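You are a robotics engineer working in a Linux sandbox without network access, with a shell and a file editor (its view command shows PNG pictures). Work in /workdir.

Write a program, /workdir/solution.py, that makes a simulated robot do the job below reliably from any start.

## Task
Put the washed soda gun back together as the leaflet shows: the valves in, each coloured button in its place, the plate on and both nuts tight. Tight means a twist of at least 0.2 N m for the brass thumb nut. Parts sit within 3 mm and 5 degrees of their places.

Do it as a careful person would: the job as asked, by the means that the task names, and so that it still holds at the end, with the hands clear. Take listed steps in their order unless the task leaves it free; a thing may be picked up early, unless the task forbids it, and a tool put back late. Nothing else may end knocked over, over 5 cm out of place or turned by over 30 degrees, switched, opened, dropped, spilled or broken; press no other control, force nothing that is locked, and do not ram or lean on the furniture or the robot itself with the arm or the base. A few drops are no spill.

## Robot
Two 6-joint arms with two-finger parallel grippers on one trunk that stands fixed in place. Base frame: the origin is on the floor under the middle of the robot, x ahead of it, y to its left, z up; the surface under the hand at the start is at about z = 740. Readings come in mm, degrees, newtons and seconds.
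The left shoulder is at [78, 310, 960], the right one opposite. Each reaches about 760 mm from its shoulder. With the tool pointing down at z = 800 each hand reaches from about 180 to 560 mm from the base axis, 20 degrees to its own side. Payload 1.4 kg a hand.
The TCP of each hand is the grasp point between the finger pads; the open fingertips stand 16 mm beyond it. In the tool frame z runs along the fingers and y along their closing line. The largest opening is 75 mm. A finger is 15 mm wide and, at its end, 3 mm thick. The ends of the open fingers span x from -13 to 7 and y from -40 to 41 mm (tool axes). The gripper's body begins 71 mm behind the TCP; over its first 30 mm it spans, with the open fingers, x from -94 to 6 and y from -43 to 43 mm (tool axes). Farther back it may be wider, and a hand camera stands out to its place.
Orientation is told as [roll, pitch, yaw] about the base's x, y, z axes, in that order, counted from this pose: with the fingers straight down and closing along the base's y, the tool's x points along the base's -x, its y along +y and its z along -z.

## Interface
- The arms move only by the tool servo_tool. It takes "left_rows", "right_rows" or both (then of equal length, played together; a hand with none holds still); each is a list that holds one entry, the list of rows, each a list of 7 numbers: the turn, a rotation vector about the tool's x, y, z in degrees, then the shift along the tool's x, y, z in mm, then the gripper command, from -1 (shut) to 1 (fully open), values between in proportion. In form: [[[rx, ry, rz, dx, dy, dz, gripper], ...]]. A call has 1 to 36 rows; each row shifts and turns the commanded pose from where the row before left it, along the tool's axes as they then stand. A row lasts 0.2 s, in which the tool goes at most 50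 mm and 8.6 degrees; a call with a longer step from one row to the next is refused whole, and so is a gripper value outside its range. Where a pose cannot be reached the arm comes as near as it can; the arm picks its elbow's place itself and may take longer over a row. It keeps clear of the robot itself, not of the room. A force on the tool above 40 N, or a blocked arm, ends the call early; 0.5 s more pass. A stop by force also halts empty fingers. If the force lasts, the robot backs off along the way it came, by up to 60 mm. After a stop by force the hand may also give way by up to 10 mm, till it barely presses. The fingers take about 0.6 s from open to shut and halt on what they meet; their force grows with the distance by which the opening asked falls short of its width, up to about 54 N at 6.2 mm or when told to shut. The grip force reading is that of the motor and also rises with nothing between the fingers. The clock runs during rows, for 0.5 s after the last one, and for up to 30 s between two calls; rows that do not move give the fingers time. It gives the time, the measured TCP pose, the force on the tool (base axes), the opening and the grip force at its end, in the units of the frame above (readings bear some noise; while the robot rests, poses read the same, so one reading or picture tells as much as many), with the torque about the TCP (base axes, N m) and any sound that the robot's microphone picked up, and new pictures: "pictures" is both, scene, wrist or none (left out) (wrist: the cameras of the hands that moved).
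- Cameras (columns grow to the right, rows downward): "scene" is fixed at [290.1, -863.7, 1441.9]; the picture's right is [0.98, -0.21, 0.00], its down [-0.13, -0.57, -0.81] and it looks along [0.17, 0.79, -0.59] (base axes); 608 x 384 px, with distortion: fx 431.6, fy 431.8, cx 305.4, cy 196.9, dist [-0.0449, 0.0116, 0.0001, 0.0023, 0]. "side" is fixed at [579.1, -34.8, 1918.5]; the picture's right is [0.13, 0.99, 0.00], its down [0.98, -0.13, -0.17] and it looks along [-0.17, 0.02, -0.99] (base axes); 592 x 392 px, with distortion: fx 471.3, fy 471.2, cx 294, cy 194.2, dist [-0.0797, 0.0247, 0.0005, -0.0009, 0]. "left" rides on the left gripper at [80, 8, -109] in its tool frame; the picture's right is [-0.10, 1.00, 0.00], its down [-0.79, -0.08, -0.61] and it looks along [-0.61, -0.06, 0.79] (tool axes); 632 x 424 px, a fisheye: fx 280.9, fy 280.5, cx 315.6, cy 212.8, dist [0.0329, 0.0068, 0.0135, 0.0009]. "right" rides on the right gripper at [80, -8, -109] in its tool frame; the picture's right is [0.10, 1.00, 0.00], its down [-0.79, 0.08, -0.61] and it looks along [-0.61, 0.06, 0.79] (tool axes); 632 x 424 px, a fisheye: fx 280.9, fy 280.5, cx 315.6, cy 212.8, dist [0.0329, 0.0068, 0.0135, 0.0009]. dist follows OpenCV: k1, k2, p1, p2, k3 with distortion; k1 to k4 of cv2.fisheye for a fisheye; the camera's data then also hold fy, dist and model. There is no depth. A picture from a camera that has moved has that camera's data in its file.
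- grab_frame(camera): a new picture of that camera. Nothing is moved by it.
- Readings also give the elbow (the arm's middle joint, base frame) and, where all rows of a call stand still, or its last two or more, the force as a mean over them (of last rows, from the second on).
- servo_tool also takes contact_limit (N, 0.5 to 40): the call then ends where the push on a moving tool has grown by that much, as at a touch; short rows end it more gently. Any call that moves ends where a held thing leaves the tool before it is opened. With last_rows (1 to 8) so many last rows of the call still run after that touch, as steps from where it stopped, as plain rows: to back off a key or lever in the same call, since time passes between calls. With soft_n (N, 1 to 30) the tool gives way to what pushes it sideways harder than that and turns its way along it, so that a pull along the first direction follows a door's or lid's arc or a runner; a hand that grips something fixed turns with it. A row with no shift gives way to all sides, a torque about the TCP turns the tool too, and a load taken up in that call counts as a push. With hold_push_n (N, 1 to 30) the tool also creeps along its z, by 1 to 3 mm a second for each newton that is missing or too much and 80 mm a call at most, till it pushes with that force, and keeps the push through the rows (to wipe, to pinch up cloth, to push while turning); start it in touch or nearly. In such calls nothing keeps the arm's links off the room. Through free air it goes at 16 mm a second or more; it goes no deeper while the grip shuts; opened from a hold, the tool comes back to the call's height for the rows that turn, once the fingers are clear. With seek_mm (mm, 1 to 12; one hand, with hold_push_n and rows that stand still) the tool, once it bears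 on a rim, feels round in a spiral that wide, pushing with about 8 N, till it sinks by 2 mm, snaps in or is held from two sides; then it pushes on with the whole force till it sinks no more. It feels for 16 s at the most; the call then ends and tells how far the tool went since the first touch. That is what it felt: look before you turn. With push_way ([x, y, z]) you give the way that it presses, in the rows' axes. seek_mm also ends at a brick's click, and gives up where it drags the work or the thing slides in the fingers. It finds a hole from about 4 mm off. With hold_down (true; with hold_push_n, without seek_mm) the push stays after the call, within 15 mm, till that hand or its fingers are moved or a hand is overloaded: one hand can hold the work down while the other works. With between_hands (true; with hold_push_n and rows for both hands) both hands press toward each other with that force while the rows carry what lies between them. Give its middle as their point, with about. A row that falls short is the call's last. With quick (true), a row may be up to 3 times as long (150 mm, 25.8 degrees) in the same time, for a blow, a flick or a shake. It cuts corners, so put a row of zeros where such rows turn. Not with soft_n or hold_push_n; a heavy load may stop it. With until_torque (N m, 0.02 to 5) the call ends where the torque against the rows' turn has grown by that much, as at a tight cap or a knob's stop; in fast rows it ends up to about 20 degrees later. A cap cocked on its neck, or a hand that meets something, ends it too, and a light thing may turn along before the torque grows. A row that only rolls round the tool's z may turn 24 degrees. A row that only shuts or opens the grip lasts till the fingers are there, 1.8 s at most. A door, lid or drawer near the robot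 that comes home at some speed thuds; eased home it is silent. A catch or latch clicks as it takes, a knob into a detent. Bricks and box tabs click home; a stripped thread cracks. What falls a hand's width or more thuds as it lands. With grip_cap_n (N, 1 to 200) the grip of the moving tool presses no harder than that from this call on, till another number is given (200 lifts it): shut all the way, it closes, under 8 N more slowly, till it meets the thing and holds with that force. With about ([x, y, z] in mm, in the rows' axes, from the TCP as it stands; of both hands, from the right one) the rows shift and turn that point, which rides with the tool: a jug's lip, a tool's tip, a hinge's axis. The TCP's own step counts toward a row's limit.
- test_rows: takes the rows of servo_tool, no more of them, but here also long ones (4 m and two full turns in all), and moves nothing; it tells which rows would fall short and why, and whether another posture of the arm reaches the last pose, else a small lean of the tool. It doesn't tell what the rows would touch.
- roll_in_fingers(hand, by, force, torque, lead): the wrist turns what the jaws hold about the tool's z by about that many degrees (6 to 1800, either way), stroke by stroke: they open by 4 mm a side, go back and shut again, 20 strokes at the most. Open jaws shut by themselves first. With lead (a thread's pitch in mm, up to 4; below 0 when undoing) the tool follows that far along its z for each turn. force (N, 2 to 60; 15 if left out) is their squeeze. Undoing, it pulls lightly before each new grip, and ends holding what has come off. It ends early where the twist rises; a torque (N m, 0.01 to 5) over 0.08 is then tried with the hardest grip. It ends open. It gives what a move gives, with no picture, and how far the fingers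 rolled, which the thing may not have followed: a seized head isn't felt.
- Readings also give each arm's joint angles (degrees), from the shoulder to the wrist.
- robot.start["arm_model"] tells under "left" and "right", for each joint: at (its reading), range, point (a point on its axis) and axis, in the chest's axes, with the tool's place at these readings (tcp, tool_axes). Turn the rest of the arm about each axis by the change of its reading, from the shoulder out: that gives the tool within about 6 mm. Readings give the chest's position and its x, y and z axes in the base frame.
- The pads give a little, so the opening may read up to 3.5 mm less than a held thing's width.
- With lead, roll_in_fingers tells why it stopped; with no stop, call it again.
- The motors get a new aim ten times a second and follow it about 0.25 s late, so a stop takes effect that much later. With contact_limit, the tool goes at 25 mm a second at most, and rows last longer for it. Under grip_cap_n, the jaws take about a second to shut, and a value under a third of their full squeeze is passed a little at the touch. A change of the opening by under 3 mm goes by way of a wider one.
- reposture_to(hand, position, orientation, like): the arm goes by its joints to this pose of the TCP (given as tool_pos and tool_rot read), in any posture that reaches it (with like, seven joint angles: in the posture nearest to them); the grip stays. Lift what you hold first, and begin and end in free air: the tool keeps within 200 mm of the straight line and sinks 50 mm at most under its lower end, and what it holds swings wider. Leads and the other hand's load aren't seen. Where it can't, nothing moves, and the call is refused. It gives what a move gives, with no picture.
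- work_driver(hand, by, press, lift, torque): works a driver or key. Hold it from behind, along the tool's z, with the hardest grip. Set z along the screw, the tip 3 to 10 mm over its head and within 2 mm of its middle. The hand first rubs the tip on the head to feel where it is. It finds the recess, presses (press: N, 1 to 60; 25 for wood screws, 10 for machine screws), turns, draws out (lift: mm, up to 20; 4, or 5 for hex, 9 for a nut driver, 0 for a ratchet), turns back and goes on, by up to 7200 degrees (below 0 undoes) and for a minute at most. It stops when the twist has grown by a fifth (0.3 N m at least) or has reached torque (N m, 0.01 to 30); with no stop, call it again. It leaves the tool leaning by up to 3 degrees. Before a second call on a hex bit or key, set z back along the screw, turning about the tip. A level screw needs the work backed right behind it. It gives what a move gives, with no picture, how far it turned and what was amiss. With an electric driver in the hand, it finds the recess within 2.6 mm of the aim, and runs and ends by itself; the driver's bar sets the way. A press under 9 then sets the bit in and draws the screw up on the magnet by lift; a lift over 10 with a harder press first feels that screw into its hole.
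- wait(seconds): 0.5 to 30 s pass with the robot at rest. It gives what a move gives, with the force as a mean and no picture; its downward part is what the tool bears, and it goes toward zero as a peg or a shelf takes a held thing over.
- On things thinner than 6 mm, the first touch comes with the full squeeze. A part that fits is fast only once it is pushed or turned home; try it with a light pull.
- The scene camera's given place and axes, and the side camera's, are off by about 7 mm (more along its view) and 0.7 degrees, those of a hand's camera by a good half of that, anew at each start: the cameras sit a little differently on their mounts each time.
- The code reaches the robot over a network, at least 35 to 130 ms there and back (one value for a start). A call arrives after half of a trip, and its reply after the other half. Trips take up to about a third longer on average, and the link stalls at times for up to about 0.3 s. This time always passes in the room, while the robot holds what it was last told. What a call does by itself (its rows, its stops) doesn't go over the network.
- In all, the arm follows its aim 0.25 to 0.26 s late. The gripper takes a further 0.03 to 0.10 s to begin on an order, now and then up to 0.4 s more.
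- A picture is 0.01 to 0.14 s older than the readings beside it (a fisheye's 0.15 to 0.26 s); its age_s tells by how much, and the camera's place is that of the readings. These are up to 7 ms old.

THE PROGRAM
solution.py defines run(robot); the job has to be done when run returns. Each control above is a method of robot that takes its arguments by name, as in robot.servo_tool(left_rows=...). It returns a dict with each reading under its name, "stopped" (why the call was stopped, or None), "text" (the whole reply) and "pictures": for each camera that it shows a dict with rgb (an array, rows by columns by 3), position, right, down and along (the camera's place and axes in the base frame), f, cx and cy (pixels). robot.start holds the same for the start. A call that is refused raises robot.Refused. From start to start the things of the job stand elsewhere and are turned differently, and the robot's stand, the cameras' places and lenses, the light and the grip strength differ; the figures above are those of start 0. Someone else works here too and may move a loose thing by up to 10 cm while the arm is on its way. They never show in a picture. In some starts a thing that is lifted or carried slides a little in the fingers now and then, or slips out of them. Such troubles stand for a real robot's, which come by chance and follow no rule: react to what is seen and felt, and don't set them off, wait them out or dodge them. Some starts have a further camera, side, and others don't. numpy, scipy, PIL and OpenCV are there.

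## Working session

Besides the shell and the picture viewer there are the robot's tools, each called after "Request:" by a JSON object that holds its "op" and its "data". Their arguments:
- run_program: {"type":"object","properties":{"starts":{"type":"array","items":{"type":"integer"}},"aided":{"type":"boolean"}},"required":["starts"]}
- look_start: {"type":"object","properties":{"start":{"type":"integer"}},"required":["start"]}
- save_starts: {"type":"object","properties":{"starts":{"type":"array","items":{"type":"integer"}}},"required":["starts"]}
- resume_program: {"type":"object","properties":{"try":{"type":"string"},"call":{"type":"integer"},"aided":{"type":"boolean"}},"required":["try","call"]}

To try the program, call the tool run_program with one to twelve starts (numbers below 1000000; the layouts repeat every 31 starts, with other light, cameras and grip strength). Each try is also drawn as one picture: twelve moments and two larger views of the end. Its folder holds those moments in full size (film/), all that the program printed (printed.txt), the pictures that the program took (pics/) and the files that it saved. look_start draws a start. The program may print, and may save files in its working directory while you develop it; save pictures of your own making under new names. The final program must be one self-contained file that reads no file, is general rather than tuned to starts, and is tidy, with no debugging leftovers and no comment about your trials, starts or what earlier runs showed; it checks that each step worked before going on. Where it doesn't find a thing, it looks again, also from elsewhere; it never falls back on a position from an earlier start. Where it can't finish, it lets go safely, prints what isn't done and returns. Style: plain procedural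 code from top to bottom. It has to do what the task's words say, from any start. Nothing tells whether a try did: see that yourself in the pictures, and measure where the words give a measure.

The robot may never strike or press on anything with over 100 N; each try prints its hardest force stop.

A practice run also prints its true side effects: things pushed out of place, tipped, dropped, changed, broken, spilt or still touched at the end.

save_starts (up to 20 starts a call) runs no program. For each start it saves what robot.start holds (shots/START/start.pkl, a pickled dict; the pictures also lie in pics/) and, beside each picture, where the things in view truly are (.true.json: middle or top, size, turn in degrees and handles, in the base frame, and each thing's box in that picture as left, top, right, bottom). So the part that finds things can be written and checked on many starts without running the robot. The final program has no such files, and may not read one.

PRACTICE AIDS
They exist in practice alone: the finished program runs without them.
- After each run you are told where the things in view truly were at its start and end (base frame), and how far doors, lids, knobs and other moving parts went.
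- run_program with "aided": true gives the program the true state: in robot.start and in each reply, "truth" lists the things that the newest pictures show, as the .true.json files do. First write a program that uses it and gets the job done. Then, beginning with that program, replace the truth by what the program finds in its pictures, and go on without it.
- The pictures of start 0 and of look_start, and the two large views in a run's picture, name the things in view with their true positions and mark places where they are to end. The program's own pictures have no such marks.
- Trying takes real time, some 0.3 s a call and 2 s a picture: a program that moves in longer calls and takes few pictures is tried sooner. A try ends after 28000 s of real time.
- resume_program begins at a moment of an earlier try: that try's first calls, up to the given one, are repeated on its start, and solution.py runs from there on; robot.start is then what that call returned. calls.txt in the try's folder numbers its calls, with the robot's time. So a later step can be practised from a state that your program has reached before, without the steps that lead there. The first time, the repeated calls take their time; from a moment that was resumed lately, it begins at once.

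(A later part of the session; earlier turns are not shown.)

```bash
cd /workdir; cat src/e_plan.py
```

```text
# ---------------------------------------------------------------- planning grips

# Where each thing is gripped: height on its axis, how far the fingertips pass that, and its width there.
HOLDS = {'valve': (9.5, 3.5, 12), 'button': (3, 5, 17), 'nut': (5, 6, 25), 'plate': (0, 4, 58)}
FLANGE_HOLD, STUD_HOLD = (-7.7, 5, 21), (16, 8, 6)
# Height of each part's middle over the gun's top when it is put on, and how far it slides in on the way there.
SEATS = {'valve': (-3, 16.5), 'button': (10, 8.5), 'plate': (6.5, 19), 'nut': (26, 8)}
# How far from upright each part may be let go and still stand.
STEADY = {'valve': 3, 'button': 18, 'nut': 7, 'plate': 3}
LEANS = np.arange(-40, 51, 5.0)


def pad_point(lean, depth):
    """The point amid the pads that is this much higher than their lowest corner."""
    down = about(Y, lean) @ Z
    tip = np.multiply.outer(1.5 + lean / 10, X) + 16.5 * Z
    lowest = np.maximum(down @ [FINGER_FRONT, 0, 16.5], down @ [-3.5, 0, 16.5])
    return tip + (lowest - (tip * down).sum(-1) - depth)[..., None] * down


def pose_costs(hand, p, R, width, things):
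    """How awkward each of these poses is to come down to; infinite where it cannot be done."""
    room = np.minimum(joints_at(hand, p, R)[1], joints_at(hand, p + RISE * Z, R)[1])
    costs, fine = np.full(len(p), np.inf), np.flatnonzero(room > 2)
    balls = hand_balls(hand, width)
    for rise in (0, RISE / 2, RISE):
        crowd = crowding(balls, p[fine] + rise * Z, R[fine], things)
        costs[fine] = np.where(crowd < 0.72, (costs[fine] if rise else 8 / room[fine]) + crowd ** 2, np.inf)
        fine = fine[crowd < 0.72]
    return costs


def grip_poses(part, heading, lean):
    """For hands that point these ways: the tool's poses, the part's axis once the jaws have squared it, and its width."""
    kind, R = part['kind'], attitude(heading, lean)
    height, depth, width = FLANGE_HOLD if kind == 'button' and tilt_of(part) > 135 else HOLDS[kind]
    axis = part['R'][:, 2] @ R
    endwise = np.abs(axis[..., 1:2]) > 0.8
    contact = part['p'] + height * part['R'][:, 2] * ~endwise
    depth = np.minimum(depth, contact[..., 2] - ground_at(part['p']) - 1.8) if kind != 'plate' else depth
    squared = unit(axis * np.where(endwise, Y, X + Z))
    width = np.where(endwise[..., 0], np.ptp(SOLIDS[kind][:, 2:4]), width)
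    return contact - rotated(R, pad_point(lean, depth)), R, squared, width


def ways_to_hold(hand, part, things):
    """All grips that this hand can take on a loose part, the handiest first."""
    plate = part['kind'] == 'plate'
    heading, lean = combinations(bearing(part['R'][:, 0 if plate else 2]) + np.arange(0, 360, 180 if plate else 10), LEANS)
    p, R, axis, width = grip_poses(part, heading, lean)
    askew = angle_between(rotated(R, axis), part['R'][:, 2])
    opening = np.minimum(width + 12 + askew / 2, 75)
    costs = np.full(len(p), np.inf)
    for wide in np.unique(np.ceil(opening[askew < 22] / 4) * 4):
        alike = (askew < 22) & (np.ceil(opening / 4) * 4 == wide)
        costs[alike] = pose_costs(hand, p[alike], R[alike], wide, things)
    costs += (askew / 12) ** 2 + (joints_at(hand, p, R)[0][:, 5] / 90) ** 2 + np.abs(axis[:, 1])
    return [dict(hand=hand, heading=heading[k], lean=lean[k], p=p[k], R=R[k], axis=axis[k], width=width[k],
                 opening=opening[k], middle=(part['p'] - p[k]) @ R[k], cost=costs[k])
            for k in np.argsort(costs) if costs[k] < np.inf]


def distinct_grips(part):
    """The handiest grip of each hand for each way in which the part can sit in the fingers."""
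    grips = {}
    for hand in HANDS:
        for grip in ways_to_hold(hand, part, obstacles([part])):
            along = grip['R'][:, 0] @ part['R'][:, 2] > 0 and tilt_of(part) > 15
            grips.setdefault((hand, grip['lean'], along, round(grip['axis'][1])), grip)
    return list(grips.values())


def seat_of(kind, local):
    return new_thing(kind, place_on(job.gun, local + SEATS[kind][0] * Z), job.gun['R'])


def ways_to_seat(grip, part, seat):
    """Tool axes that bring a gripped part to its seat on the gun, with their costs."""
    lean = np.degrees(np.arctan2(-grip['axis'][0], -grip['axis'][2]))
    if abs(grip['axis'][1]) > 0.5 or not -20 <= lean <= 32:
        return np.eye(3)[None], np.array([np.inf])
    R = seat['R'] @ attitude(np.arange(0, 360, 180 if part['kind'] == 'plate' else 10), lean)
    p = seat['p'] - R @ grip['middle']
    costs = pose_costs(grip['hand'], p, R, grip['width'] + 5, obstacles([part]))
    return R, costs + ((lean - 8) / 14) ** 2 + (joints_at(grip['hand'], p, R)[0][:, 5] / 90) ** 2


def plan_seating(part, seat):
    """The best way to take a part straight to its seat, as its cost, the grip and the tool's axes there."""
    best = np.inf, None, None
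    for grip in distinct_grips(part):
        R, costs = ways_to_seat(grip, part, seat)
        if grip['cost'] + costs.min() < best[0]:
            best = grip['cost'] + costs.min(), grip, R[costs.argmin()]
    return best


def from_shoulders(points):
    return np.array([length((points - SHOULDER[hand])[..., :2]) for hand in HANDS])


def free_spots(part, shunned):
    """Places to set a part down, with their costs: flat, in the open and near a hand that also reaches the gun."""
    x, y = combinations(np.arange(300, 520, 20.0), np.arange(-420, 420, 20.0))
    spots, size = np.c_[x, y, 0 * x + 780], RADIUS[part['kind']]
    grounds = np.array([ground_at(spots + (size + 12) * way) for way in axes_at(90, 45)])
    spots[:, 2] = ground_at(spots)
    gaps = [distance_to(one, spots + 10 * Z) for one in job.loose if one is not part]
    gaps += [distance_to(gun, spots + 10 * Z) - 45 for gun in [job.gun, *shunned]]
    gap = np.min(gaps, axis=0) - size
    reach = np.maximum(from_shoulders(spots) - 430, 0) + np.maximum(330 - from_shoulders(spots), 0)
    reach += 2 * np.maximum(from_shoulders(job.gun['p']) - 530, 0)[:, None] * (not shunned)
    costs = (reach.min(0) / 40) ** 2 + np.maximum(70 - gap, 0) / 20 + np.maximum(360 - x, 0) / 30 + 2 * (spots[:, 2] < BOARD - 3)
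    fine = (np.abs(grounds - spots[:, 2]).max(0) < 1) & (spots[:, 2] < BOARD + 3) & (gap > 15)
    fine &= (((spots - job.board['p']) @ job.board['R'])[:, 1] > -150) & (distance_to(job.board, spots) < 60)
    return spots[fine], costs[fine]


def can_be_raised(part, middles, axes):
    """Tells for places of a lying part whether a hand can take it so that it stands up when the hand leans the other way."""
    both = attitude(bearing(axes) + 180, 45), attitude(bearing(axes), -40)
    return np.any([pose_costs(hand, middles + 11 * Z, R, 40, obstacles([part])) < 2.5 for hand in HANDS for R in both], axis=0)


def way_to_set_down(grip, part, upright, spots, spot_costs):
    """How to set a gripped part down on its foot or its side: the cost, the tool's axes and the place of the part."""
    kind, hand = part['kind'], grip['hand']
    tilts = angle_between(attitude(0, LEANS) @ grip['axis'], Z)
    amiss = tilts / STEADY[kind] if upright else np.abs(tilts - LYING_TILT.get(kind, np.inf)) / 28
    merit = 2 * amiss + (LEANS / 70) ** 2
    if amiss[merit.argmin()] > 1 or not len(spots):
        return np.inf, None, None
    handy = np.argsort(spot_costs + np.maximum(from_shoulders(spots)[HANDS.index(hand)] - 430, 0) / 40)[:80:3]
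    k, heading = combinations(handy, np.arange(-120, 121, 20))
    R = attitude(heading, LEANS[merit.argmin()] + 0 * heading)
    axes = R @ grip['axis']
    middles = spots[k] + resting_height(kind, axes[0]) * Z
    p = middles - R @ grip['middle']
    costs = pose_costs(hand, p + Z, R, grip['width'] + 14, obstacles([part]))
    costs += merit.min() + spot_costs[k] + (joints_at(hand, p, R)[0][:, 5] / 90) ** 2
    costs += 0 if upright else np.where(can_be_raised(part, middles, axes), 50, 70 if tilt_of(part) > 135 else np.inf)
    return costs.min(), R[costs.argmin()], middles[costs.argmin()]


def plan_relay(part, shunned=()):
    """The best grip to stand a part on a free spot or, failing that, to lay it there so that it can then be stood up."""
    spots, best = free_spots(part, shunned), (np.inf, None)
    grips = sorted(distinct_grips(part), key=lambda grip: grip['cost'])
    for upright in (True, False) if tilt_of(part) > 15 else (True,):
        for grip in grips:
            if grip['cost'] + 50 * (not upright) < best[0]:
                best = min(best, (grip['cost'] + way_to_set_down(grip, part, upright, *spots)[0], grip), key=lambda way: way[0])
    return best[1]


# ---------------------------------------------------------------- planning where the gun goes
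# The gun is too heavy to carry. Eased up by one stud it trails after the hand like a cart; places
# and directions on the table are complex numbers here.

TRAIL = {0: 140.0, 1: -70.0}


def flat(points):
    return points[..., 0] + 1j * points[..., 1]


def gap_to_gun(centre, way, points):
    """How far points on the table are from the gun's foot, for each of its poses."""
    local = (points - centre[..., None]) / way[..., None]
    return np.hypot(np.maximum(np.abs(local.real - 25) - 123, 0), np.maximum(np.abs(local.imag) - 45, 0))


def trailed(stud, pulls):
    """The gun's places and directions after each 10 mm by which a stud is drawn these ways."""
    start, end = flat(place_on(job.gun, [STUDS[stud], TRAIL[stud] * X]))
    centres, ways = [], []
    for step in range(25):
        head = start + 10 * step * pulls
        way = (end - head) / np.abs(end - head) * np.sign(TRAIL[stud])
        end = head + way * (TRAIL[stud] - STUDS[stud, 0])
        centres, ways = centres + [head - way * STUDS[stud, 0]], ways + [way]
    return np.array(centres), np.array(ways)


def corridors(part):
    """Some ways to a part as if the gun were not there, each as the low balls of the hand: places and radii."""
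    grips = [grip for hand in HANDS for grip in ways_to_hold(hand, part, obstacles([part, job.gun, *job.gun['riders']]))]
    found = []
    for grip in grips[::len(grips) // 12 + 1]:
        balls = hand_balls(grip['hand'], grip['opening'])[::-1]
        balls = np.vstack([balls[:13], balls[13::6]])
        low = place_on(grip, balls[:, :3])[:, 2] - balls[:, 3] < GUN_TOP + 25
        found.append((flat(place_on(grip, balls[low, :3])), balls[low, 3]))
    return found


def gun_costs(centre, way, ways_in, plate_hands):
    """How unhandy the gun is at these poses for the hands, and how many of the ways to each part it bars."""
    reach = np.array([np.abs(centre - flat(SHOULDER[hand])) for hand in HANDS])
    for_plate = np.max([joints_at(hand, np.stack([centre.real, centre.imag, 0 * way.real + GUN_TOP + 50], -1),
                                  attitude(np.angle(way, deg=True) + flip, 15))[1] for hand in plate_hands for flip in (0, 180)], axis=0)
    cost = np.maximum(reach.min(0) - 470, 0) / 8 + np.maximum(reach.max(0) - 500, 0) / 25 + np.maximum(20 - for_plate, 0) / 2.5
    corners = centre[..., None] + way[..., None] * np.array([-98 + 45j, -98 - 45j, 148 + 45j, 148 - 45j])
    on_board = (corners - flat(job.board['p'])) / flat(job.board['R'][:, 0])
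    cost += 0.5 * (on_board.imag.max(-1) > 160) + 9 * (on_board.imag.min(-1) < -150) + np.maximum(420 - centre.real, 0) / 10
    barred = [np.all([(gap_to_gun(centre, way, places) - radii).min(-1) < 10 for places, radii in ways], axis=0)
              if ways else centre != centre for ways in ways_in]
    return cost, np.stack(barred, -1)


def grips_on_stud(stud, shift):
    """The best hand and tool axes to draw a stud this far, with their cost."""
    heading, lean = combinations(np.arange(-90, 91, 15), np.arange(10, 51, 10.0))
    R, best = attitude(heading, lean), (np.inf, None, None)
    p = place_on(job.gun, STUDS[stud] + STUD_HOLD[0] * Z) - rotated(R, pad_point(lean, STUD_HOLD[1]))
    for hand in HANDS:
        costs = pose_costs(hand, p, R, 22, obstacles()) + (lean / 30) ** 2 + (joints_at(hand, p, R)[0][:, 5] / 50) ** 2
        costs[np.minimum(joints_at(hand, p + shift, R)[1], joints_at(hand, p + 2 * RISE * Z, R)[1]) < 8] = np.inf
        best = (costs.min(), hand, (heading[costs.argmin()], lean[costs.argmin()])) if costs.min() < best[0] else best
    return best


def plan_drag():
    """The pull that makes the gun handiest, if one is worth it: stud, shift, the gun's poses and the parts in its way."""
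    parts = [part for part in job.loose if part is not job.plate]
    ways_in = [corridors(part) for part in parts]
    plate_hands = [hand for hand in HANDS if any(job.plate is one for one in job.loose)
                   and any(0 <= grip['lean'] <= 25 for grip in ways_to_hold(hand, job.plate, [ROBOT, job.board]))] or HANDS
    fixed = [place_on(job.board, top_outline(solid, 15)[:, :3]) for solid in SOLIDS['board'][1:]]
    fixed += [place_on(part, top_outline(SOLIDS['plate'][0], 15)[:, :3]) for part in job.loose if part is job.plate]
    pulls, options = np.exp(1j * np.radians(np.arange(0, 360, 15))), []
    for stud in (0, 1):
        centre, way = trailed(stud, pulls)
        cost, barred = gun_costs(centre, way, ways_in, plate_hands)
        gaps = gap_to_gun(centre, way, flat(np.array([part['p'] for part in parts]))) - [RADIUS[part['kind']] for part in parts]
        swept = np.logical_or.accumulate(gaps < np.minimum(gaps[0, 0] - 3, 15))
        now = cost[0, 0] + 8 * barred[0, 0].sum()
        cost += 8 * (barred & ~swept).sum(-1) + 0.7 * swept.sum(-1) + 1.5 + 0.7 * stud + np.arange(25)[:, None] / 25
        gaps = gap_to_gun(centre, way, flat(np.vstack(fixed)))
        cost[np.logical_or.accumulate((gaps < np.minimum(gaps[0, 0] - 1, 18)).any(-1)) | (swept & barred[0, 0]).any(-1)] = np.inf
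        cost[:2] = cost[:, (pulls / way[0]).real * np.sign(TRAIL[stud]) > 0.3] = np.inf
        options += [(cost[k, i], stud, 10 * k * np.array([pulls[i].real, pulls[i].imag, 0]), centre[:k + 1, i], way[:k + 1, i], swept[k, i])
                    for k, i in zip(*np.nonzero(cost < now - job.drags))]
    trace('gun cost', now, 'barred', barred[0, 0].sum(), 'options', len(options))  #DEV
    for cost, stud, shift, centres, ways, swept in sorted(options, key=lambda option: option[0])[:150]:
        if grips_on_stud(stud, shift)[0] < np.inf:
            poses = [new_thing('gun', [c.real, c.imag, GUN_TOP], about(Z, np.angle(w, deg=True))) for c, w in zip(centres, ways)]
            trace('drag', cost, stud, shift, 'to', poses[-1]['p'], bearing(poses[-1]['R'][:, 0]), 'blockers', swept.sum())  #DEV
            return stud, shift, poses[::-2], [part for part, hit in zip(parts, swept) if hit]
    return None
```

```bash
cd /workdir; sed -n 1,290p src/f_steps.py
```

```text
# ---------------------------------------------------------------- getting to know the table

# Where the left hand first looks from: x, y, z, heading, lean. The right hand does so mirrored.
SURVEY = [(290, 330, 980, 0, 5), (440, 330, 970, 0, 12), (450, 100, 970, -20, 12), (300, 100, 980, -20, 5)]
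# Each colour as red over green, green over blue and brightness, all as logarithms.
HUES = {'blue': (-0.54, -0.46, -0.24), 'brown': (0.45, 0.26, -0.74), 'yellow': (0.22, 1.11, -0.37),
        'green': (-0.78, 0.60, -0.43), 'red': (1.18, 0.02, -0.18), 'orange': (0.64, 0.80, -0.06)}
EVERYWHERE = 1000


def begin(robot):
    job.robot, job.reply, job.hand, job.held, job.grip, job.gun, job.loose = robot, robot.start, 'left', None, None, None, []
    job.offsets, job.lag = {hand: np.zeros(6) for hand in HANDS}, {hand: np.zeros(3) for hand in HANDS}
    job.command, job.width, job.mount, job.drags = {}, {}, {}, 0
    for hand in HANDS:
        job.command[hand], job.width[hand] = read_joints(robot.start, hand), min(75, robot.start[hand + '_width'])
        (p, R), picture = tool_pose(hand, job.command[hand]), robot.start['pictures'][hand]
        axes = turn(turn_of(np.array([picture['right'], picture['down'], picture['along']]).T))
        job.mount[hand] = dict(p=(picture['position'] - p) @ R, R=R.T @ axes)


def calibrate(views, reaches):
    doubts = [[30, 30, 0.1, 0.05, 0.05, 8], [5, 5, 0.5, 0.2, 0.2, 5], [5, 5, 2, 0.5, 0.5, 5]]
    shares = adjust(views, [job.board, job.plate, job.gun], doubts, reaches, calibrate=True)
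    trace('calibrate', shares, 'gun', job.gun['p'], bearing(job.gun['R'][:, 0]), job.offsets)  #DEV


def survey():
    """Looks the table over with both hands, finds everything on it and calibrates arms and cameras on the large things."""
    views, boards = [], []
    follow('right', [PARKED['right']])
    for hand, side in zip(HANDS, (1, -1)):
        own = [follow(hand, [joints_for(hand, np.array([x, side * y, z]), attitude(side * heading, lean))], 8, picture=True)
               for x, y, z, heading, lean in SURVEY]
        follow(hand, [PARKED[hand]])
        find_mount(hand, own + [new_view(hand, job.robot.start)])
        boards.append(find_board(hand, own))
        views += own
    job.board = max(boards, key=lambda found: found[1])[0]
    adjust(views, [job.board], [30, 30, 0.1, 0.05, 0.05, 8], (20, 14, 10, 7, 5, 4, 3), calibrate=True)
    job.plate, job.gun = locate('plate', views, BOARD + 14, 2.5), locate('gun', views, GUN_TOP, 2.0)
    fit_gun(views, [])
    calibrate(views, (4, 3, 2, 2, 1.5))
    job.leaflet, job.loose = find_leaflet(views), [job.plate]
    job.wall = new_thing('wall', place_on(job.board, -790 * X), job.board['R'])
    look_round(views, likely_spots([study(view) for view in views], job.board['p'], EVERYWHERE), job.board['p'], EVERYWHERE, 12)
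    calibrate(views, (14, 10, 7, 5, 4, 3, 2, 2, 1.5))
    fit_gun(views, [])
    calibrate(views, (5, 4, 3, 2, 2, 1.5))
    find_parts(views, job.board['p'], EVERYWHERE)


def fit_gun(views, guesses):
    """Fits the gun, with all that is on it, from where it was and from these guesses, and tells its ends apart."""
    fitted, shares = [], []
    for guess in [job.gun] + guesses:
        for angle in (0, 180):
            gun = dict(job.gun, riders=[dict(rider) for rider in job.gun['riders']])
            shift_thing(gun, guess['p'] - gun['p'], guess['R'] @ about(Z, angle) @ gun['R'].T)
            share = adjust(views, [gun], [8, 8, 2, 0.7, 0.7, 6], (12, 8, 5, 3, 2))[0]
            ends = adjust(views, [new_thing('gun ends', gun['p'], gun['R'])], [1, 1, 1, 0.3, 0.3, 0.5], (3, 2), [gun])[0]
            trace('  gun share', share, 'ends', ends)  #DEV
            fitted, shares = fitted + [gun], shares + [share + 0.5 * ends]
    best = fitted[int(np.argmax(shares))]
    shift_thing(job.gun, best['p'] - job.gun['p'], best['R'] @ job.gun['R'].T)
    trace('fit gun', np.array(shares), job.gun['p'], bearing(job.gun['R'][:, 0]), true_near(views[-1], 'gun', job.gun['p']))  #DEV


def look_round(views, spots, centre, radius, count):
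    """Adds close views of what has been seen least round a place, above all of these spots."""
    grid = table_grid(30.0).reshape(-1, 3)
    grid = grid[(length((grid - centre)[:, :2]) < radius) & may_hold_part(grid)]
    points = np.vstack([grid, *spots])
    worth = np.r_[0.15 * np.exp(-distance_to(job.board, grid) / 50), 8 / (8 + np.arange(len(spots)))]
    apart = length(points[:, None] - points)
    seen = sum((sight_weights(view, points) ** 2 for view in views), 0 * worth)
    for _ in range(count if len(points) else 0):
        need = worth * np.exp(-2 * seen)
        k = (need * (np.exp(-(apart / 90) ** 2) @ need)).argmax()
        view = look_at(points[k], 185, [view for view in views if sight_weights(view, points[k:k + 1])[0] > 0.5])
        trace('look round', points[k], need[k], view and (view['hand'], length(view['eye'] - points[k])))  #DEV
        seen += 0.5 * np.exp(-(apart[k] / 40) ** 2) + (sight_weights(view, points) ** 2 if view else 0)
        views += [view] if view else []


def find_parts(views, centre, radius):
    """Finds the lacking parts round a place; while any still lack, it looks again and is content with less."""
    for least in (0.45, 0.4, 0.33):
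        spots = gather(views, centre, radius, least)
        if not lacking():
            return
        look_round(views, spots, centre, radius, 4)
    gather(views, centre, radius, FAINT)
    gather(views, job.gun['p'], 130, 0.4, GUN_TOP + 15 - BOARD)


def looks_at(point, distance):
    views = []
    for _ in range(2):
        views += filter(None, [look_at(point, distance, views)])
    if not views:
        raise Trouble('there is no good place to look from')
    return views


def refind_gun():
    """Finds the gun anew, and the board too: it lies loose and may slide with the gun, with all that stands on it."""
    views = looks_at(job.gun['p'] + 30 * Z, 210)
    fit_gun(views, [locate('gun', views, GUN_TOP, 2.0)])
    board, rack = dict(job.board), look_at(place_on(job.board, RACK_HOLES.mean(0)), 230)
    share = adjust(views + [rack] * bool(rack), [board], [15, 15, 0.1, 0.05, 0.05, 2], (40, 28, 20, 14, 10, 7, 4, 3), [job.gun])[0]
    trace('board moved', board['p'] - job.board['p'], turn_of(board['R'] @ job.board['R'].T), share)  #DEV
    if share > 0.3 and length(board['p'] - job.board['p']) > 7:
        job.board['riders'] = [part for part in job.loose if ground_at(part['p']) > BOARD - 3]
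        shift_thing(job.board, board['p'] - job.board['p'], board['R'] @ job.board['R'].T)
        job.board['riders'] = []


def refind_plate():
    views = looks_at(job.plate['p'] + 10 * Z, 260)
    guesses = [locate('plate', views, top, 2.5) for top in (BOARD + 14, BOARD + 5, TABLE + 5)]
    shares = [adjust(views, [guess], [5, 5, 3, 4, 4, 5], (7, 5, 3, 2, 1.5), [job.gun])[0] for guess in guesses]
    job.plate.update(guesses[int(np.argmax(shares))])
    trace('refind plate', shares, job.plate['p'], tilt_of(job.plate))  #DEV


def loose(kind):
    return [part for part in job.loose if part['kind'] == kind]


def forget(part):
    job.loose = [one for one in job.loose if one is not part]


def button_of(colour):
    """The loose button that has this colour, if all loose buttons get the open colours that suit them best."""
    colours, buttons = COLOURS[COLOURS.index(colour):], loose('button')
    misfit = np.array([[length((part['hue'] - HUES[name]) / [0.1, 0.12, 0.35]) for part in buttons] for name in colours])
    rows, columns = linear_sum_assignment(misfit.reshape(len(colours), -1) ** 2)
    return [buttons[k] for row, k in zip(rows, columns) if row == 0 and (len(buttons) == len(colours) or misfit[row, k] < 2.5)]


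# ---------------------------------------------------------------- keeping things in sight

def sight_part(view, part, span):
    """Fits a resting part in a close view; raises Trouble if it is gone or not as the plan took it to be."""
    if part is job.plate:
        fitted = dict(part)
        share = adjust([view], [fitted], [span, span, 1, 0.5, 0.5, 3], (1.5 * span, span, 4, 2.5, 1.5), obstacles([part]))[0]
        trace('plate', fitted['p'], share, true_near(view, 'plate', part['p']))  #DEV
        if share < 0.4:
            raise Trouble('the plate is not where it was')
        return part.update(fitted)
    views, others, axis = [study(view)], [job.board, job.gun], part['R'][:, 2]
    for other in job.loose:
        if 0 < length(other['p'] - part['p']) < 60 and other is not job.plate:
            blot_out(views, other)
    turns = np.arange(-4 * span, 4 * span + 1, span) if 15 < tilt_of(part) < 165 else [0]
    found = polish(views, best_match(views, [dict(part, R=about(Z, a) @ part['R']) for a in turns], span, 1, others), others)
    reverse = best_match(views, [dict(found, R=swing(Z, -found['R'][:, 2]))], 5, 1, others)
    trace('sight', found['kind'], found['p'], 'moved', found['p'] - part['p'], 'tilt', tilt_of(found), found['score'], 'reverse', reverse['score'], true_near(view, part['kind'], part['p']))  #DEV
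    if found['score'] < max(FAINT, reverse['score'] - 0.03):
        raise Trouble('a %s is not as it was' % part['kind'])
    part.update(found)


def sight_gun(view):
    was = job.gun['p']  #DEV
    share = adjust([view], [job.gun], [4, 4, 2, 0.7, 0.7, 2], (10, 7, 4, 2.5, 2, 1.5), [job.held] if job.held else [])[0]
    trace('gun', job.gun['p'], 'moved', job.gun['p'] - was, 'tilt', tilt_of(job.gun), share)  #DEV
    if share < 0.25:
        raise Trouble('the gun is not where it was')


def carry_with(pose):
    job.held.update(p=place_on(pose, job.grip['p']), R=pose['R'] @ job.grip['R'])


def note_grip(pose):
    job.grip.update(p=(job.held['p'] - pose['p']) @ pose['R'], R=pose['R'].T @ job.held['R'])


def sight_held(view, search=False):
    """Fits the part in the fingers; a search in free air also finds one that has slid or swung there."""
    part, across = job.held, view['R'][:, 1]
    was = job.grip['p']  #DEV
    if view['width'] < 4:
        raise Trouble('the %s has left the fingers' % part['kind'])
    carry_with(view)
    if part is job.plate:
        doubts, reaches = ([3, 1, 3, 1, 4, 1], (10, 6, 4, 2.5, 1.5)) if search else ([1, 0.5, 1, 0.5, 1, 0.5], (3, 2, 1.5))
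        share = adjust([view], [part], doubts, reaches, [job.gun], axes=view['R'])[0]
    else:
        share = search and search_held(view, across)
        adjust([view], [part], [0.5, 0.3, 0.5, 0.5, 0.8 + search, 0.5], (2, 1.5), [job.gun], axes=view['R'])
    note_grip(view)
    trace('held', job.grip['p'], 'axis', job.grip['R'][:, 2], 'moved', job.grip['p'] - was, share, 'at', part['p'], true_near(view, part['kind'], part['p']))  #DEV
    if search and share < 0.17:
        raise Trouble('the %s is not seen well in the fingers' % part['kind'])


def search_held(view, across):
    """A picture does not tell the part's distance, so one that has moved since it was first seen is taken to have sunk."""
    part, views = job.held, [study(view)]
    plane = unit(np.cross(across, part['p'] - view['eye'])), 0.1 * across
    here = best_match(views, [part], 1 if 'seen' in job.grip else 3, 0.5, plane=plane)
    moved = best_match(views, [dict(part, R=about(across, a) @ part['R']) for a in (0, -10, 10, -20, 20, -35, 35)],
                       9, 0.6, plane=(Z if 'seen' in job.grip else plane[0], plane[1]))
    trace('held scores', here['score'], moved['score'], length(moved['p'] - part['p']), length(turn_of(moved['R'] @ part['R'].T)))  #DEV
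    part.update(moved if moved['score'] > max(0.3, here['score'] + 0.15) else here)
    job.grip['seen'] = True
    return part['score']


# ---------------------------------------------------------------- handling

def centre_jaws(hand, shift):
    """Moves the jaws sideways by rolling the wrist, which follows small steps best."""
    goal, short = joints_of(hand)[5] + shift / np.radians(WRIST_TO_TCP[0]), 0
    for _ in range(4):
        before, short = short, goal - joints_of(hand)[5]
        if abs(short) < 0.5:
            break
        start = commanded(hand)[5] if before * short > 0 else goal - short + np.sign(short) * PLAY[5]
        follow(hand, [np.r_[commanded(hand)[:5], start + short]])


def shut_on(hand, width):
    set_opening(hand, 0)
    if not width - 4.5 < job.reply[hand + '_width'] < width + 3:
        raise Trouble('the fingers did not shut on the thing as they should')


def take(part, grip):
    """Grips a loose part and lifts it."""
    hand, facing = grip['hand'], 0 if part is job.plate else 2
    offset = grip['heading'] - bearing(part['R'][:, facing])
    sight_part(travel(hand, grip['p'] + 40 * Z, grip['R'], grip['opening']), part, 12)
    for _ in range(4):
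        heading = offset + bearing(part['R'][:, facing]) if part is job.plate or 15 < tilt_of(part) < 165 else grip['heading']
        p, R, axis, width = grip_poses(part, heading, grip['lean'])
        lower(hand, p, R)
        view = look(hand)
        sight_part(view, part, 5)
        miss = grip_poses(part, heading, grip['lean'])[0] - view['p']
        trace('take miss', miss)  #DEV
        if abs(miss[2]) < 2 and length(miss[:2]) < 3:
            break
    centre_jaws(hand, miss @ view['R'][:, 1])
    shut_on(hand, width)
    forget(part)
    pose, sign = pose_of(hand), np.sign(part['R'][:, 1] @ R[:, 1])
    R = np.array([np.cross(sign * Y, axis), sign * Y, axis]).T if part is job.plate else swing(Z, axis)
    job.held, job.grip = part, dict(hand=hand, p=(part['p'] - pose['p']) @ pose['R'] * [1, 0, 1], R=R, width=width,
                                    origin=(pose['R'], part['p']))
    sight_held(lift(hand, 35), True)


def let_go(gap):
    """Opens the fingers this far on each side and lifts the hand off; returns the view from there."""
    hand, width = job.grip['hand'], job.grip['width']
    job.held = job.grip = None
    follow(hand, [joints_of(hand)] * 2, width + 2 * gap)
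    return lift(hand, 35)


def set_down(shunned=()):
    """Sets the held part down on a free spot, upright if it can be, or else where it was taken from."""
    part, hand = job.held, job.grip['hand']
    grip, spots = dict(job.grip, axis=job.grip['R'][:, 2], middle=job.grip['p']), free_spots(part, shunned)
    cost, R, place = min((way_to_set_down(grip, part, upright, *spots) for upright in (True, False)), key=lambda way: way[0])
    R, place = (R, place) if cost < np.inf else job.grip['origin']
    trace('set down', cost, place, angle_between(R @ grip['axis'], Z))  #DEV
    travel(hand, place - R @ job.grip['p'] + 45 * Z, R)
    axis = R @ job.grip['R'][:, 2]
    if angle_between(axis, Z) < STEADY[part['kind']] + 3:
        R, axis = swing(axis, Z) @ R, Z
    p = np.r_[place[:2], ground_at(place) + resting_height(part['kind'], axis)] - R @ job.grip['p']
    lower(hand, p + 8 * Z, R, 2.5)
    follow(hand, descent(hand, p - 3.5 * Z, R))
    carry_with(pose_of(hand))
    if part is not job.plate:
        rests = Z if angle_between(axis, Z) < 25 else about(Z, bearing(axis)) @ about(Y, LYING_TILT[part['kind']]) @ Z
        part.update(part_at(part['kind'], part['p'], rests, ground_at(place)))
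    job.loose.append(part)
    sight_part(let_go(7), part, 12)
```

```bash
cd /workdir; sed -n 290,570p src/f_steps.py; cat dev/short.py; cat dev/hook.py; cat lg
```

```text
def relay(part, shunned=()):
    """Brings a part to where it is handier."""
    grip = plan_relay(part, shunned)
    if not grip:
        raise Trouble('a %s is out of reach' % part['kind'])
    trace('RELAY', part['kind'], part['p'], tilt_of(part), grip['hand'], grip['heading'], grip['lean'])  #DEV
    take(part, grip)
    set_down(shunned)


def squared_to(seat, R):
    """Tool axes near these with which the held part stands as it must on its seat."""
    R = swing(R @ job.grip['R'][:, 2], seat['R'][:, 2]) @ R
    twist = (bearing(R @ job.grip['R'][:, 0] @ seat['R']) + 90) % 180 - 90 if job.held is job.plate else 0
    return about(seat['R'][:, 2], -twist) @ R


def off_seat(local):
    """Looks at gun and held part; returns how far the part's foot is from where it belongs, and the line of sight to it."""
    view = look(job.grip['hand'])
    sight_gun(view)
    sight_held(view)
    foot = SOLIDS[job.held['kind']][0, 2] * Z
    trace('off seat', (place_on(job.held, foot) - place_on(seat_of(job.held['kind'], local), foot)) @ view['R'][:, :2], 'over entry', (place_on(job.held, foot) - place_on(seat_of(job.held['kind'], local), foot))[2] - SEATS[job.held['kind']][1], 'tilt', angle_between(job.held['R'][:, 2], job.gun['R'][:, 2]), 'yaw', bearing(job.held['R'][:, 0] @ job.gun['R']))  #DEV
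    return place_on(job.held, foot) - place_on(seat_of(job.held['kind'], local), foot), unit(job.held['p'] - view['eye'])


def tool_over(local, R, height):
    """The tool's pose, near these axes, with the held part square over its seat by this much."""
    seat = seat_of(job.held['kind'], local)
    R = squared_to(seat, R)
    p = place_on(seat, height * Z) - R @ job.grip['p']
    if joints_at(job.grip['hand'], p + 20 * Z, R)[1] < 1 or not -30 < angle_between(R[:, 2], -Z) < 42:
        raise Trouble('the %s sits badly in the fingers' % job.held['kind'])
    return p, R


def press_home(local, R):
    """Pushes the held part on, gently at first; tells whether it got to its seat, and where its foot is."""
    hand = job.grip['hand']
    for force in (3, 7):
        home, R = tool_over(local, R, -1)
        home = home + job.lag[hand]
        path = line(hand, pose_of(hand)['p'] + job.lag[hand], home, R, 4)
        follow(hand, path + [joints_for(hand, home, R, -push * Z) for push in (force / 2, force, force)])
        off, sight = off_seat(local)
        amiss = length(off - sight * (off @ sight))
        trace('home', force, 'amiss', amiss, 'along', off @ sight)  #DEV
        if amiss < 1.6 and abs(off @ sight) < 8:
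            return True, off, sight
    return False, off, sight


def put_on(local, R):
    """Slides the held part onto its seat, aiming anew by the pictures whenever it lands on the rim."""
    hand, part = job.grip['hand'], job.held
    kind, depth = part['kind'], SEATS[part['kind']][1]
    view = travel(hand, *tool_over(local, R, depth + 28))
    sight_gun(view)
    sight_held(view, True)
    lower(hand, *tool_over(local, R, depth + 8), 4)
    off, sight = off_seat(local)
    for dither in (0, 0, 0, 0, 0.8, -0.8, 0, 0, 1.5, -1.5, 0, 0, 2.2, -2.2, 0):
        p, R = tool_over(local, R, depth - 8)
        p = p + dither * unit(sight * [1, 1, 0])
        follow(hand, descent(hand, p, R, RISE + 5))
        trace('put', dither, 'arm miss', (p - pose_of(hand)['p']) @ about(Z, joints_of(hand)[0]))  #DEV
        learn_lag(hand, (p - pose_of(hand)['p']) * [1, 1, 0])
        off, sight = off_seat(local)
        if off[2] < depth - 2:
            seated, off, sight = press_home(local, R)
            if seated:
                return leave_on(local)
        # On the rim the foot's height is known, and that tells how far from the camera the part truly is.
        if abs(off[2] - depth) < 6.5:
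            part['p'] = part['p'] - 0.8 * sight * (off[2] - depth) / sight[2]
            note_grip(pose_of(hand))
        lift(hand, 8 + max(0, depth - off[2]), False)
    raise Trouble('the %s does not go on' % kind)


def leave_on(local):
    """Lets the held part go on its seat and makes sure that it stays there."""
    part, seat = job.held, seat_of(job.held['kind'], local)
    view = let_go(2.5 if part['kind'] == 'button' else 5)
    part.update(seat)
    job.gun['riders'].append(part)
    sight_gun(view)
    check = new_thing(part['kind'], part['p'], part['R'])
    share = adjust([view], [check], [0.3, 0.3, 4, 1, 1, 1], (6, 4, 2.5, 1.5), [job.gun], axes=seat['R'])[0]
    score = part['kind'] != 'plate' and best_match([study(view)], [part], 1.5, 0.5, [job.gun], (Z, view['R'][:, 1]))['score']  #DEV
    trace('seated', (check['p'] - part['p']) @ seat['R'], share, score, true_near(view, part['kind'], part['p']), true_near(view, 'gun', part['p']))  #DEV


def turn_round(hand, pivot, p, R, angles, rise=0):
    return [joints_for(hand, pivot + about(Z, a) @ (p - pivot) + rise * Z, about(Z, a) @ R) for a in angles]


def plan_strokes(nut):
    """The hand, lean and run of headings that turn a nut furthest in one stroke."""
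    best, headings = (-np.inf,), np.arange(150, -151, -10.0)
    for hand in HANDS:
        for lean in (5, 10, 15, 20, 25, 30):
            R = attitude(headings, lean + 0 * headings)
            joints, room = joints_at(hand, nut['p'] + 5 * Z - R @ pad_point(np.array(lean), 9) + 15 * Z, R)
            fine = np.flatnonzero((room > 12) & (np.abs(joints[:, 5]) < 85))
            for run in np.split(fine, np.flatnonzero(np.diff(fine) > 1) + 1):
                if len(run) > 2 and len(run) - lean / 5 > best[0]:
                    best = len(run) - lean / 5, hand, lean, headings[run]
    if len(best) == 1:
        raise Trouble('the nut is out of reach')
    return best[1:]


def screw_down(nut):
    """Turns a nut clockwise, stroke by stroke, till it holds against a twist well over the one that is asked for."""
    hand, lean, headings = plan_strokes(nut)
    R, turned, twist = attitude(headings[0], lean), 0, 0
    trace('strokes', hand, lean, headings[[0, -1]])  #DEV
    sight_gun(travel(hand, nut['p'] + 50 * Z, R, 38))
    while turned < 3600:
        p = nut['p'] + 5 * Z - R @ pad_point(np.array(lean), 9)
        lower(hand, p, R, 2.5, 20)
        shut_on(hand, 25)
        angles = np.arange(0, headings[-1] - headings[0] - 1, -7.5)
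        try:
            follow(hand, turn_round(hand, nut['p'], p, R, angles), until_torque=0.2)
        except Trouble:
            done = (bearing(tool_pose(hand, joints_of(hand))[1][:, 1]) - bearing(R[:, 1]) + 270) % 360 - 270
            for angle in np.arange(done - 3, angles[-1] - 8, -3):
                follow(hand, turn_round(hand, nut['p'], p, R, [angle] * 2))
                twist = 0.5 * twist + 0.5 * job.reply[hand + '_moment'][2]
                if twist > 0.36:
                    break
        here, now = tool_pose(hand, joints_of(hand))
        done = (bearing(now[:, 1]) - bearing(R[:, 1]) + 270) % 360 - 270
        turned, nut['p'] = turned - done, nut['p'] + done / 360 * Z * (turned < 2160)
        trace('stroke', done, 'turned', turned, 'twist', twist)  #DEV
        follow(hand, turn_round(hand, nut['p'], p, R, [done]))
        set_opening(hand, 38)
        if twist > 0.36:
            view = lift(hand, 40)
            trace('tight', true_near(view, 'nut', nut['p']))  #DEV
            return
        follow(hand, turn_round(hand, nut['p'], p, R, np.r_[done, np.arange(done, 0, 15)], 20))
    raise Trouble('the nut does not get tight')


def drag_gun(stud, shift):
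    """Eases the gun up by a stud, within the hand's payload, and draws it along the table."""
    _, hand, (heading, lean) = grips_on_stud(stud, shift)
    R, pad = attitude(heading, lean), pad_point(lean, STUD_HOLD[1])
    sight_gun(travel(hand, place_on(job.gun, STUDS[stud] + STUD_HOLD[0] * Z) - R @ pad + 35 * Z, R, 22))
    p = place_on(job.gun, STUDS[stud] + STUD_HOLD[0] * Z) - R @ pad
    lower(hand, p, R, 2)
    shut_on(hand, STUD_HOLD[2])
    force = 13 * Z + 4 * unit(shift)
    follow(hand, [joints_for(hand, p, R, share * force, pad) for share in np.linspace(0.1, 1, 8)] + line(hand, p, p + shift, R, 8, force, pad))
    short = (p + shift - pose_of(hand)['p']) @ unit(shift)
    if short > 12:
        follow(hand, line(hand, p + shift, p + shift + min(short, 35) * unit(shift), R, 8, force, pad))
    here = np.r_[pose_of(hand)['p'][:2], p[2]]
    trace('dragged', here - p, 'of', shift)  #DEV
    follow(hand, [joints_for(hand, here, R, share * 13 * Z, pad) for share in np.linspace(1, 0, 8)])
    here = pose_of(hand)['p']
    follow(hand, [joints_for(hand, here, R)] * 2)
    set_opening(hand, 26)
    way = trailed(stud, flat(here - p)[None] / abs(flat(here - p)))[1][min(24, round(abs(flat(here - p)) / 10)), 0]
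    axes = about(Z, np.angle(way, deg=True))
    shift_thing(job.gun, (here + R @ pad - axes @ STUDS[stud] - job.gun['p']) * [1, 1, 0], axes @ job.gun['R'].T)
    view = lift(hand, 40)
    trace('gun guess', job.gun['p'], bearing(job.gun['R'][:, 0]), true_near(view, 'gun', p))  #DEV
    refind_gun()


# ---------------------------------------------------------------- the job

def make_room():
    """Draws the gun to where both hands can work on it and it bars no part, first moving what is in its way."""
    for _ in range(16):
        plan = plan_drag()
        if not plan:
            return
        stud, shift, poses, in_the_way = plan
        for part in in_the_way:
            relay(part, poses)
        job.drags += 1
        drag_gun(stud, shift)


def fit(kind, local, colour=None):
    """Puts a part of this kind on its seat; a part that lies or is far off is first stood up nearby."""
    for _ in range(5):
        parts = button_of(colour) if colour else loose(kind)
        if not parts:
            raise Trouble('the %s is not in sight' % kind)
        part = min(parts, key=lambda part: from_shoulders(part['p']).min() + 3 * tilt_of(part))
        _, grip, R = plan_seating(part, seat_of(kind, local))
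        if grip:
            trace('FIT', kind, colour, part['p'], grip['hand'], grip['heading'], grip['lean'])  #DEV
            take(part, grip)
            return put_on(local, R)
        relay(part)
    raise Trouble('the %s does not come to stand within reach' % kind)


def get_clear():
    """Lets go of what is not to be carried, raises the hand that moved last and sets down what it holds."""
    hand = job.hand
    if job.held and job.reply[hand + '_width'] < 4:
        if job.held is job.plate:
            job.plate.update(p=np.r_[pose_of(hand)['p'][:2], BOARD + 2.5])
            job.loose.append(job.plate)
        job.held = job.grip = None
    if not job.held and job.width[hand] == 0:
        set_opening(hand, job.reply[hand + '_width'] + 12)
    if pose_of(hand)['p'][2] < GUN_TOP + 70:
        lift(hand, 35, False)
    if job.held:
        set_down()


def recover():
    """After trouble, finds anew whatever may have moved round the place of it, and then all that still lacks."""
    place = pose_of(job.hand)['p'] * [1, 1, 0] + (BOARD + 10) * Z
    get_clear()
    refind_gun()
    if loose('plate') and length(job.plate['p'] - place) < 170:
        refind_plate()
    job.loose, views = [part for part in job.loose if part is job.plate or length((part['p'] - place)[:2]) > 110], []
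    for radius, count in ((150, 4), (EVERYWHERE, 10)):
        if lacking():
            look_round(views, [place], place, radius, count)
            find_parts(views, place, radius)
    make_room()


def persist(name, step, *arguments):
    """Does a step, and after trouble puts things in order and tries again."""
    for attempt in range(6):
        try:
            if attempt:
                recover()
            return step(*arguments)
        except Trouble as trouble:
            print('%s: %s' % (name, trouble))
    raise Trouble(name)


def run(robot):
    begin(robot)
    steps = [('making room', make_room)]
    steps += [('valve %d' % (k + 1), fit, 'valve', port) for k, port in enumerate(PORTS)]
    steps += [('%s button' % colour, fit, 'button', port, colour) for port, colour in zip(PORTS, COLOURS)]
    steps += [('plate', fit, 'plate', 0 * X)]
    for k, stud in enumerate(STUDS):
        steps += [('nut %d' % (k + 1), fit, 'nut', stud), ('tightening nut %d' % (k + 1), lambda: screw_down(job.gun['riders'][-1]))]
    try:
        survey()
        while steps:
            persist(*steps[0])
            del steps[0]
    except Trouble as trouble:
        print('gave up at: %s' % trouble)
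    for step in (get_clear, lambda: park('left'), lambda: park('right')):
        try:
            step()
        except Trouble as trouble:
            print('while clearing the hands: %s' % trouble)
    print('not done: ' + ', '.join(step[0] for step in steps) if steps else 'done')


def run(robot):
    begin(robot)
    survey()
    steps = [('making room', make_room)]
    steps += [('valve %d' % (k + 1), fit, 'valve', port) for k, port in enumerate(PORTS[:2])]
    steps += [('%s button' % colour, fit, 'button', port, colour) for port, colour in zip(PORTS[:2], COLOURS)]
    steps += [('plate', fit, 'plate', 0 * X)]
    for k, stud in enumerate(STUDS[:1]):
        steps += [('nut %d' % (k + 1), fit, 'nut', stud), ('tightening nut %d' % (k + 1), lambda: screw_down(job.gun['riders'][-1]))]
    for name, step, *arguments in steps:
        for attempt in range(2):
            try:
                if attempt:
                    recover()
                trace('STEP', name)
                step(*arguments)
                break
            except Trouble as trouble:
                print('%s: %s' % (name, trouble))
        else:
            get_clear()
    park('left'); park('right')


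# ---- development hooks
import pickle as _pickle, builtins as _b, time as _time, os as _os, sys as _sys
np.set_printoptions(precision=2, suppress=True, linewidth=200)
cv2.setNumThreads(1)
_n = [0]
def trace(*a):
    with open('log.txt', 'a') as f:
        _b.print('%.0f/%.0f' % (getattr(job, 'reply', {}).get('clock', 0), _time.process_time()), *[round(float(x), 2) if isinstance(x, (float, np.floating)) else x for x in a], file=f)
def print(*a):
    _b.print(*a); trace('PRINT', *a)
_calls = [0]
def said(hand, goal, rows, stopped):
    r = job.reply; _calls[0] += 1
    p = tool_pose(hand, joints_of(hand))[0]
    trace('  .', _calls[0], hand[0], rows, p.round(1), 'off', (p - tool_pose(hand, goal)[0]).round(1), 'F', r[hand + '_contact_force'], 'Mz', r[hand + '_moment'][2], 'w', r[hand + '_width'], stopped or '',
          *[(k, r[k]) for k in r if not k.startswith(('left_', 'right_', 'chest', 'stopped', 'text', 'clock', 'truth', 'pictures')) and 'joints allow' not in k])
_new_view = new_view
def _bare(t): return t and {k: ([_bare(r) for r in v] if k == 'riders' else v) for k, v in t.items() if k != 'views'}
def new_view(hand, reply):
    v = _new_view(hand, reply); _n[0] += 1; v['n'] = _n[0]; v['truth'] = reply.get('truth')
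    _os.makedirs('views', exist_ok=True)
    state = {k: getattr(job, k, None) for k in ('offsets', 'mount', 'board', 'plate', 'gun', 'leaflet', 'wall', 'drags', 'loose', 'held', 'grip', 'lag', 'command', 'width')}
    state['call'] = _calls[0]
    _pickle.dump((dict(v, rgb=cv2.imencode('.png', v['rgb'], [cv2.IMWRITE_PNG_COMPRESSION, 1])[1]), state), open('views/%03d.pkl' % _n[0], 'wb'))
    trace('  view', _n[0])
    return v
def true_near(view, kind, p):
    T = [t for t in view.get('truth') or [] if {'gun': 'body', 'button': 'gun button'}.get(kind, kind) in t['name']]
    if not T: return None
    t = min(T, key=lambda t: length(np.array(t['centre']) - p))
    return t['name'][:6], t['centre'], 'tilt', t.get('tilt'), 'yaw', t.get('yaw')
#!/bin/bash
# lg run_start from to [pattern-to-drop]
awk -F/ -v a=$2 -v b=$3 '$1>=a && $1<=b' runs/$1/log.txt | awk '/  view /{v=$NF; next} {print "v" v, $0}' | grep -v "${4:- \. }" | sed 's/  */ /g; s/\[ /[/g; s/ \]/]/g; s/np.float64//g' | cut -c1-${W:-190}
```

```bash
cd /workdir; cat dev/r.py dev/s1.py dev/ed.py; for s in 0 1 2 6 9 11 12 15; do echo "== $s"; grep -E "STEP|PRINT" runs/025_start$s/log.txt | cut -c1-100 | tr '\n' ';' | sed 's/STEP //g; s/PRINT/!!/g'; echo; done
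```

```text
from h import *
def rview(run,n):
    v,st=pickle.load(open('/workdir/runs/%s/views/%03d.pkl'%(run,n),'rb')); v['rgb']=cv2.imdecode(v['rgb'],1); v.setdefault('area',open_area(v,7)); return v,st
def restore(st):
    for k,x in st.items(): setattr(job,k,x)
def rviews(run):
    N=len(glob.glob('/workdir/runs/%s/views/*'%run)); return [rview(run,n) for n in range(1,N+1)]
def truth_of(V):
    T={}
    for v in V:
        for t in v.get('truth') or []: T[(t['name'],tuple(t['centre']))]=t
    return [dict(t,kind=kind_of(t)) for t in T.values() if kind_of(t)]
def cropped(v,t,n=34,sc=3,both=True):
    u=project(v,t['p']); im=cv2.copyMakeBorder(v['rgb'][...,::-1],n,n,n,n,0); x,y=np.clip(np.rint(u).astype(int),0,[631,423])
    a=cv2.resize(im[y:y+2*n,x:x+2*n],None,fx=sc,fy=sc,interpolation=cv2.INTER_CUBIC); b=a.copy()
    rows=edges_of(t,v); rows=rows[in_sight(v,open_area(v,2),rows[:,:3],[t]+t['riders'])]
    for q in (project(v,rows[:,:3])-[x-n,y-n]+.5)*sc-.5:
        i,j=np.rint(q).astype(int)
        if 0<=i<len(a) and 0<=j<len(a): b[j,i]=(0,255,0) if t['kind']!='button' else (255,0,255)
    return np.hstack([a,b]) if both else b
from r import *
# s1.py run n n n : crops round the TCP of views, with the next state's held part / loose parts drawn
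run=sys.argv[1]; ims=[]
for n in map(int,sys.argv[2:]):
    v,st=rview(run,n)
    try: st2=rview(run,n+1)[1]
    except Exception: st2=st
    restore(st); aim(v); T=[t for t in st2['loose'] if length(t['p']-v['p'])<90]+[st2['gun']]
    if st2['held'] and st['held']: T.append(new_thing(st2['held']['kind'],place_on(v,st2['grip']['p']),v['R']@st2['grip']['R']))
    im=draw(v,T,3,mask=False); raw=cv2.resize(v['rgb'][...,::-1],None,fx=3,fy=3,interpolation=cv2.INTER_CUBIC)
    x,y=(project(v,place_on(v,[2,0,22]))*3).astype(int); sl=np.s_[max(0,y-130):y+110,x-110:x+110]
    o=np.vstack([raw[sl],im[sl]]); cv2.putText(o,str(n),(2,14),0,.5,(0,0,255)); ims.append(o)
mont(ims,7,'/workdir/v/a.png')
def sub(f,a,b,n=1):
    f='/workdir/src/'+[x for x in __import__('os').listdir('/workdir/src') if x.startswith(f)][0]
    s=open(f).read(); assert s.count(a)>=1,(f,a); assert n==0 or s.count(a)==n,(f,a,s.count(a)); open(f,'w').write(s.replace(a,b))
def put(f,name,text):
    "replace the top-level function name by text"
    import re
    f='/workdir/src/'+[x for x in __import__('os').listdir('/workdir/src') if x.startswith(f)][0]
    s=open(f).read(); a=s.index('\ndef %s('%name)+1; m=re.search(r'\n\n\n(?=\S)',s[a:]); b=a+m.start() if m else len(s)-1
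    open(f,'w').write(s[:a]+text.strip('\n')+s[b:] if text else s[:a]+s[b+3:])
== 0
76/39 making room;312/69 valve 1;346/71 valve 2;377/74 blue button;409/76 brown button;444/79 plate;468/81 !! plate: the gun is not where it was;501/85 plate;520/87 !! plate: the gun is not where it was;533/87 nut 1;569/90 tightening nut 1;
== 1
97/46 making room;219/61 valve 1;289/65 valve 2;323/67 blue button;355/69 brown button;390/72 plate;401/72 !! plate: the plate sits badly in the fingers;461/83 plate;475/84 !! plate: the plate sits badly in the fingers;486/84 nut 1;521/87 tightening nut 1;
== 2
150/53 making room;352/78 valve 1;399/81 valve 2;429/83 blue button;461/86 brown button;496/89 !! brown button: the gun is not where it was;514/93 brown button;514/93 !! brown button: the button is not in sight;517/93 plate;546/94 !! plate: the gun is not where it was;574/98 plate;596/99 !! plate: the gun is not where it was;612/100 nut 1;645/103 !! nut 1: the gun is not where it was;677/108 nut 1;719/111 tightening nut 1;1588/116 !! tightening nut 1: stopped in row 2 (left hand): the held thing left the tool; the com;1610/120 tightening nut 1;2306/124 !! tightening nut 1: stopped in row 2 (left hand): the held thing left the tool; the com;
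== 6
86/23 making room;137/30 valve 1;142/30 !! valve 1: a valve is not as it was;314/55 valve 1;343/57 valve 2;346/58 !! valve 2: a valve is not as it was;398/68 valve 2;439/70 blue button;447/71 !! blue button: a button is not as it was;578/109 blue button;621/112 brown button;624/113 !! brown button: a button is not as it was;782/189 brown button;782/189 !! brown button: a button is out of reach;792/189 plate;816/190 !! plate: the gun is not where it was;856/195 plate;884/196 !! plate: the gun is not where it was;904/197 nut 1;909/198 !! nut 1: a nut is not as it was;1233/410 nut 1;1269/411 !! nut 1: a nut is not as it was;1270/411 tightening nut 1;1288/412 !! tightening nut 1: the fingers did not shut on the thing as they should;1569/609 tightening nut 1;1612/610 !! tightening nut 1: the fingers did not shut on the thing as they should;
== 9
75/23 making room;192/39 !! making room: the fingers did not shut on the thing as they should;253/52 making room;253/55 valve 1;287/57 valve 2;316/60 blue button;345/62 brown button;380/65 plate;404/66 !! plate: the gun is not where it was;427/72 plate;448/73 !! plate: the gun is not where it was;464/74 nut 1;473/75 !! nut 1: a nut is not as it was;500/83 nut 1;540/84 !! nut 1: left hand out of reach, approached as far as the arm can;542/84 tightening nut 1;556/85 !! tightening nut 1: the fingers did not shut on the thing as they should;569/89 tightening nut 1;578/90 !! tightening nut 1: the fingers did not shut on the thing as they should;
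== 11
95/22 making room;174/36 valve 1;207/38 valve 2;239/41 blue button;275/43 brown button;288/45 !! brown button: the button is not seen well in the fingers;351/62 brown button;372/64 !! brown button: the button is not seen well in the fingers;386/65 plate;391/65 !! plate: the plate is not where it was;437/76 plate;467/78 !! plate: the gun is not where it was;480/78 nut 1;521/82 tightening nut 1;1284/86 !! tightening nut 1: stopped in row 1 (right hand): the held thing left the tool; the com;1440/109 tightening nut 1;
== 12
81/22 making room;190/39 valve 1;223/41 valve 2;260/44 blue button;264/45 !! blue button: a button is not as it was;298/53 blue button;329/56 brown button;329/56 !! brown button: a button is out of reach;370/65 brown button;370/65 !! brown button: a button is out of reach;377/65 plate;404/66 !! plate: the gun is not where it was;460/77 plate;487/78 !! plate: the gun is not where it was;500/78 nut 1;528/81 tightening nut 1;
== 15
74/22 making room;215/39 valve 1;244/41 valve 2;256/42 !! valve 2: the valve sits badly in the fingers;315/52 valve 2;330/53 !! valve 2: the valve sits badly in the fingers;341/54 blue button;374/56 brown button;391/58 !! brown button: the button is not seen well in the fingers;441/67 brown button;516/71 plate;535/72 !! plate: the plate sits badly in the fingers;579/79 plate;598/79 !! plate: the plate sits badly in the fingers;611/80 nut 1;686/83 tightening nut 1;
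```

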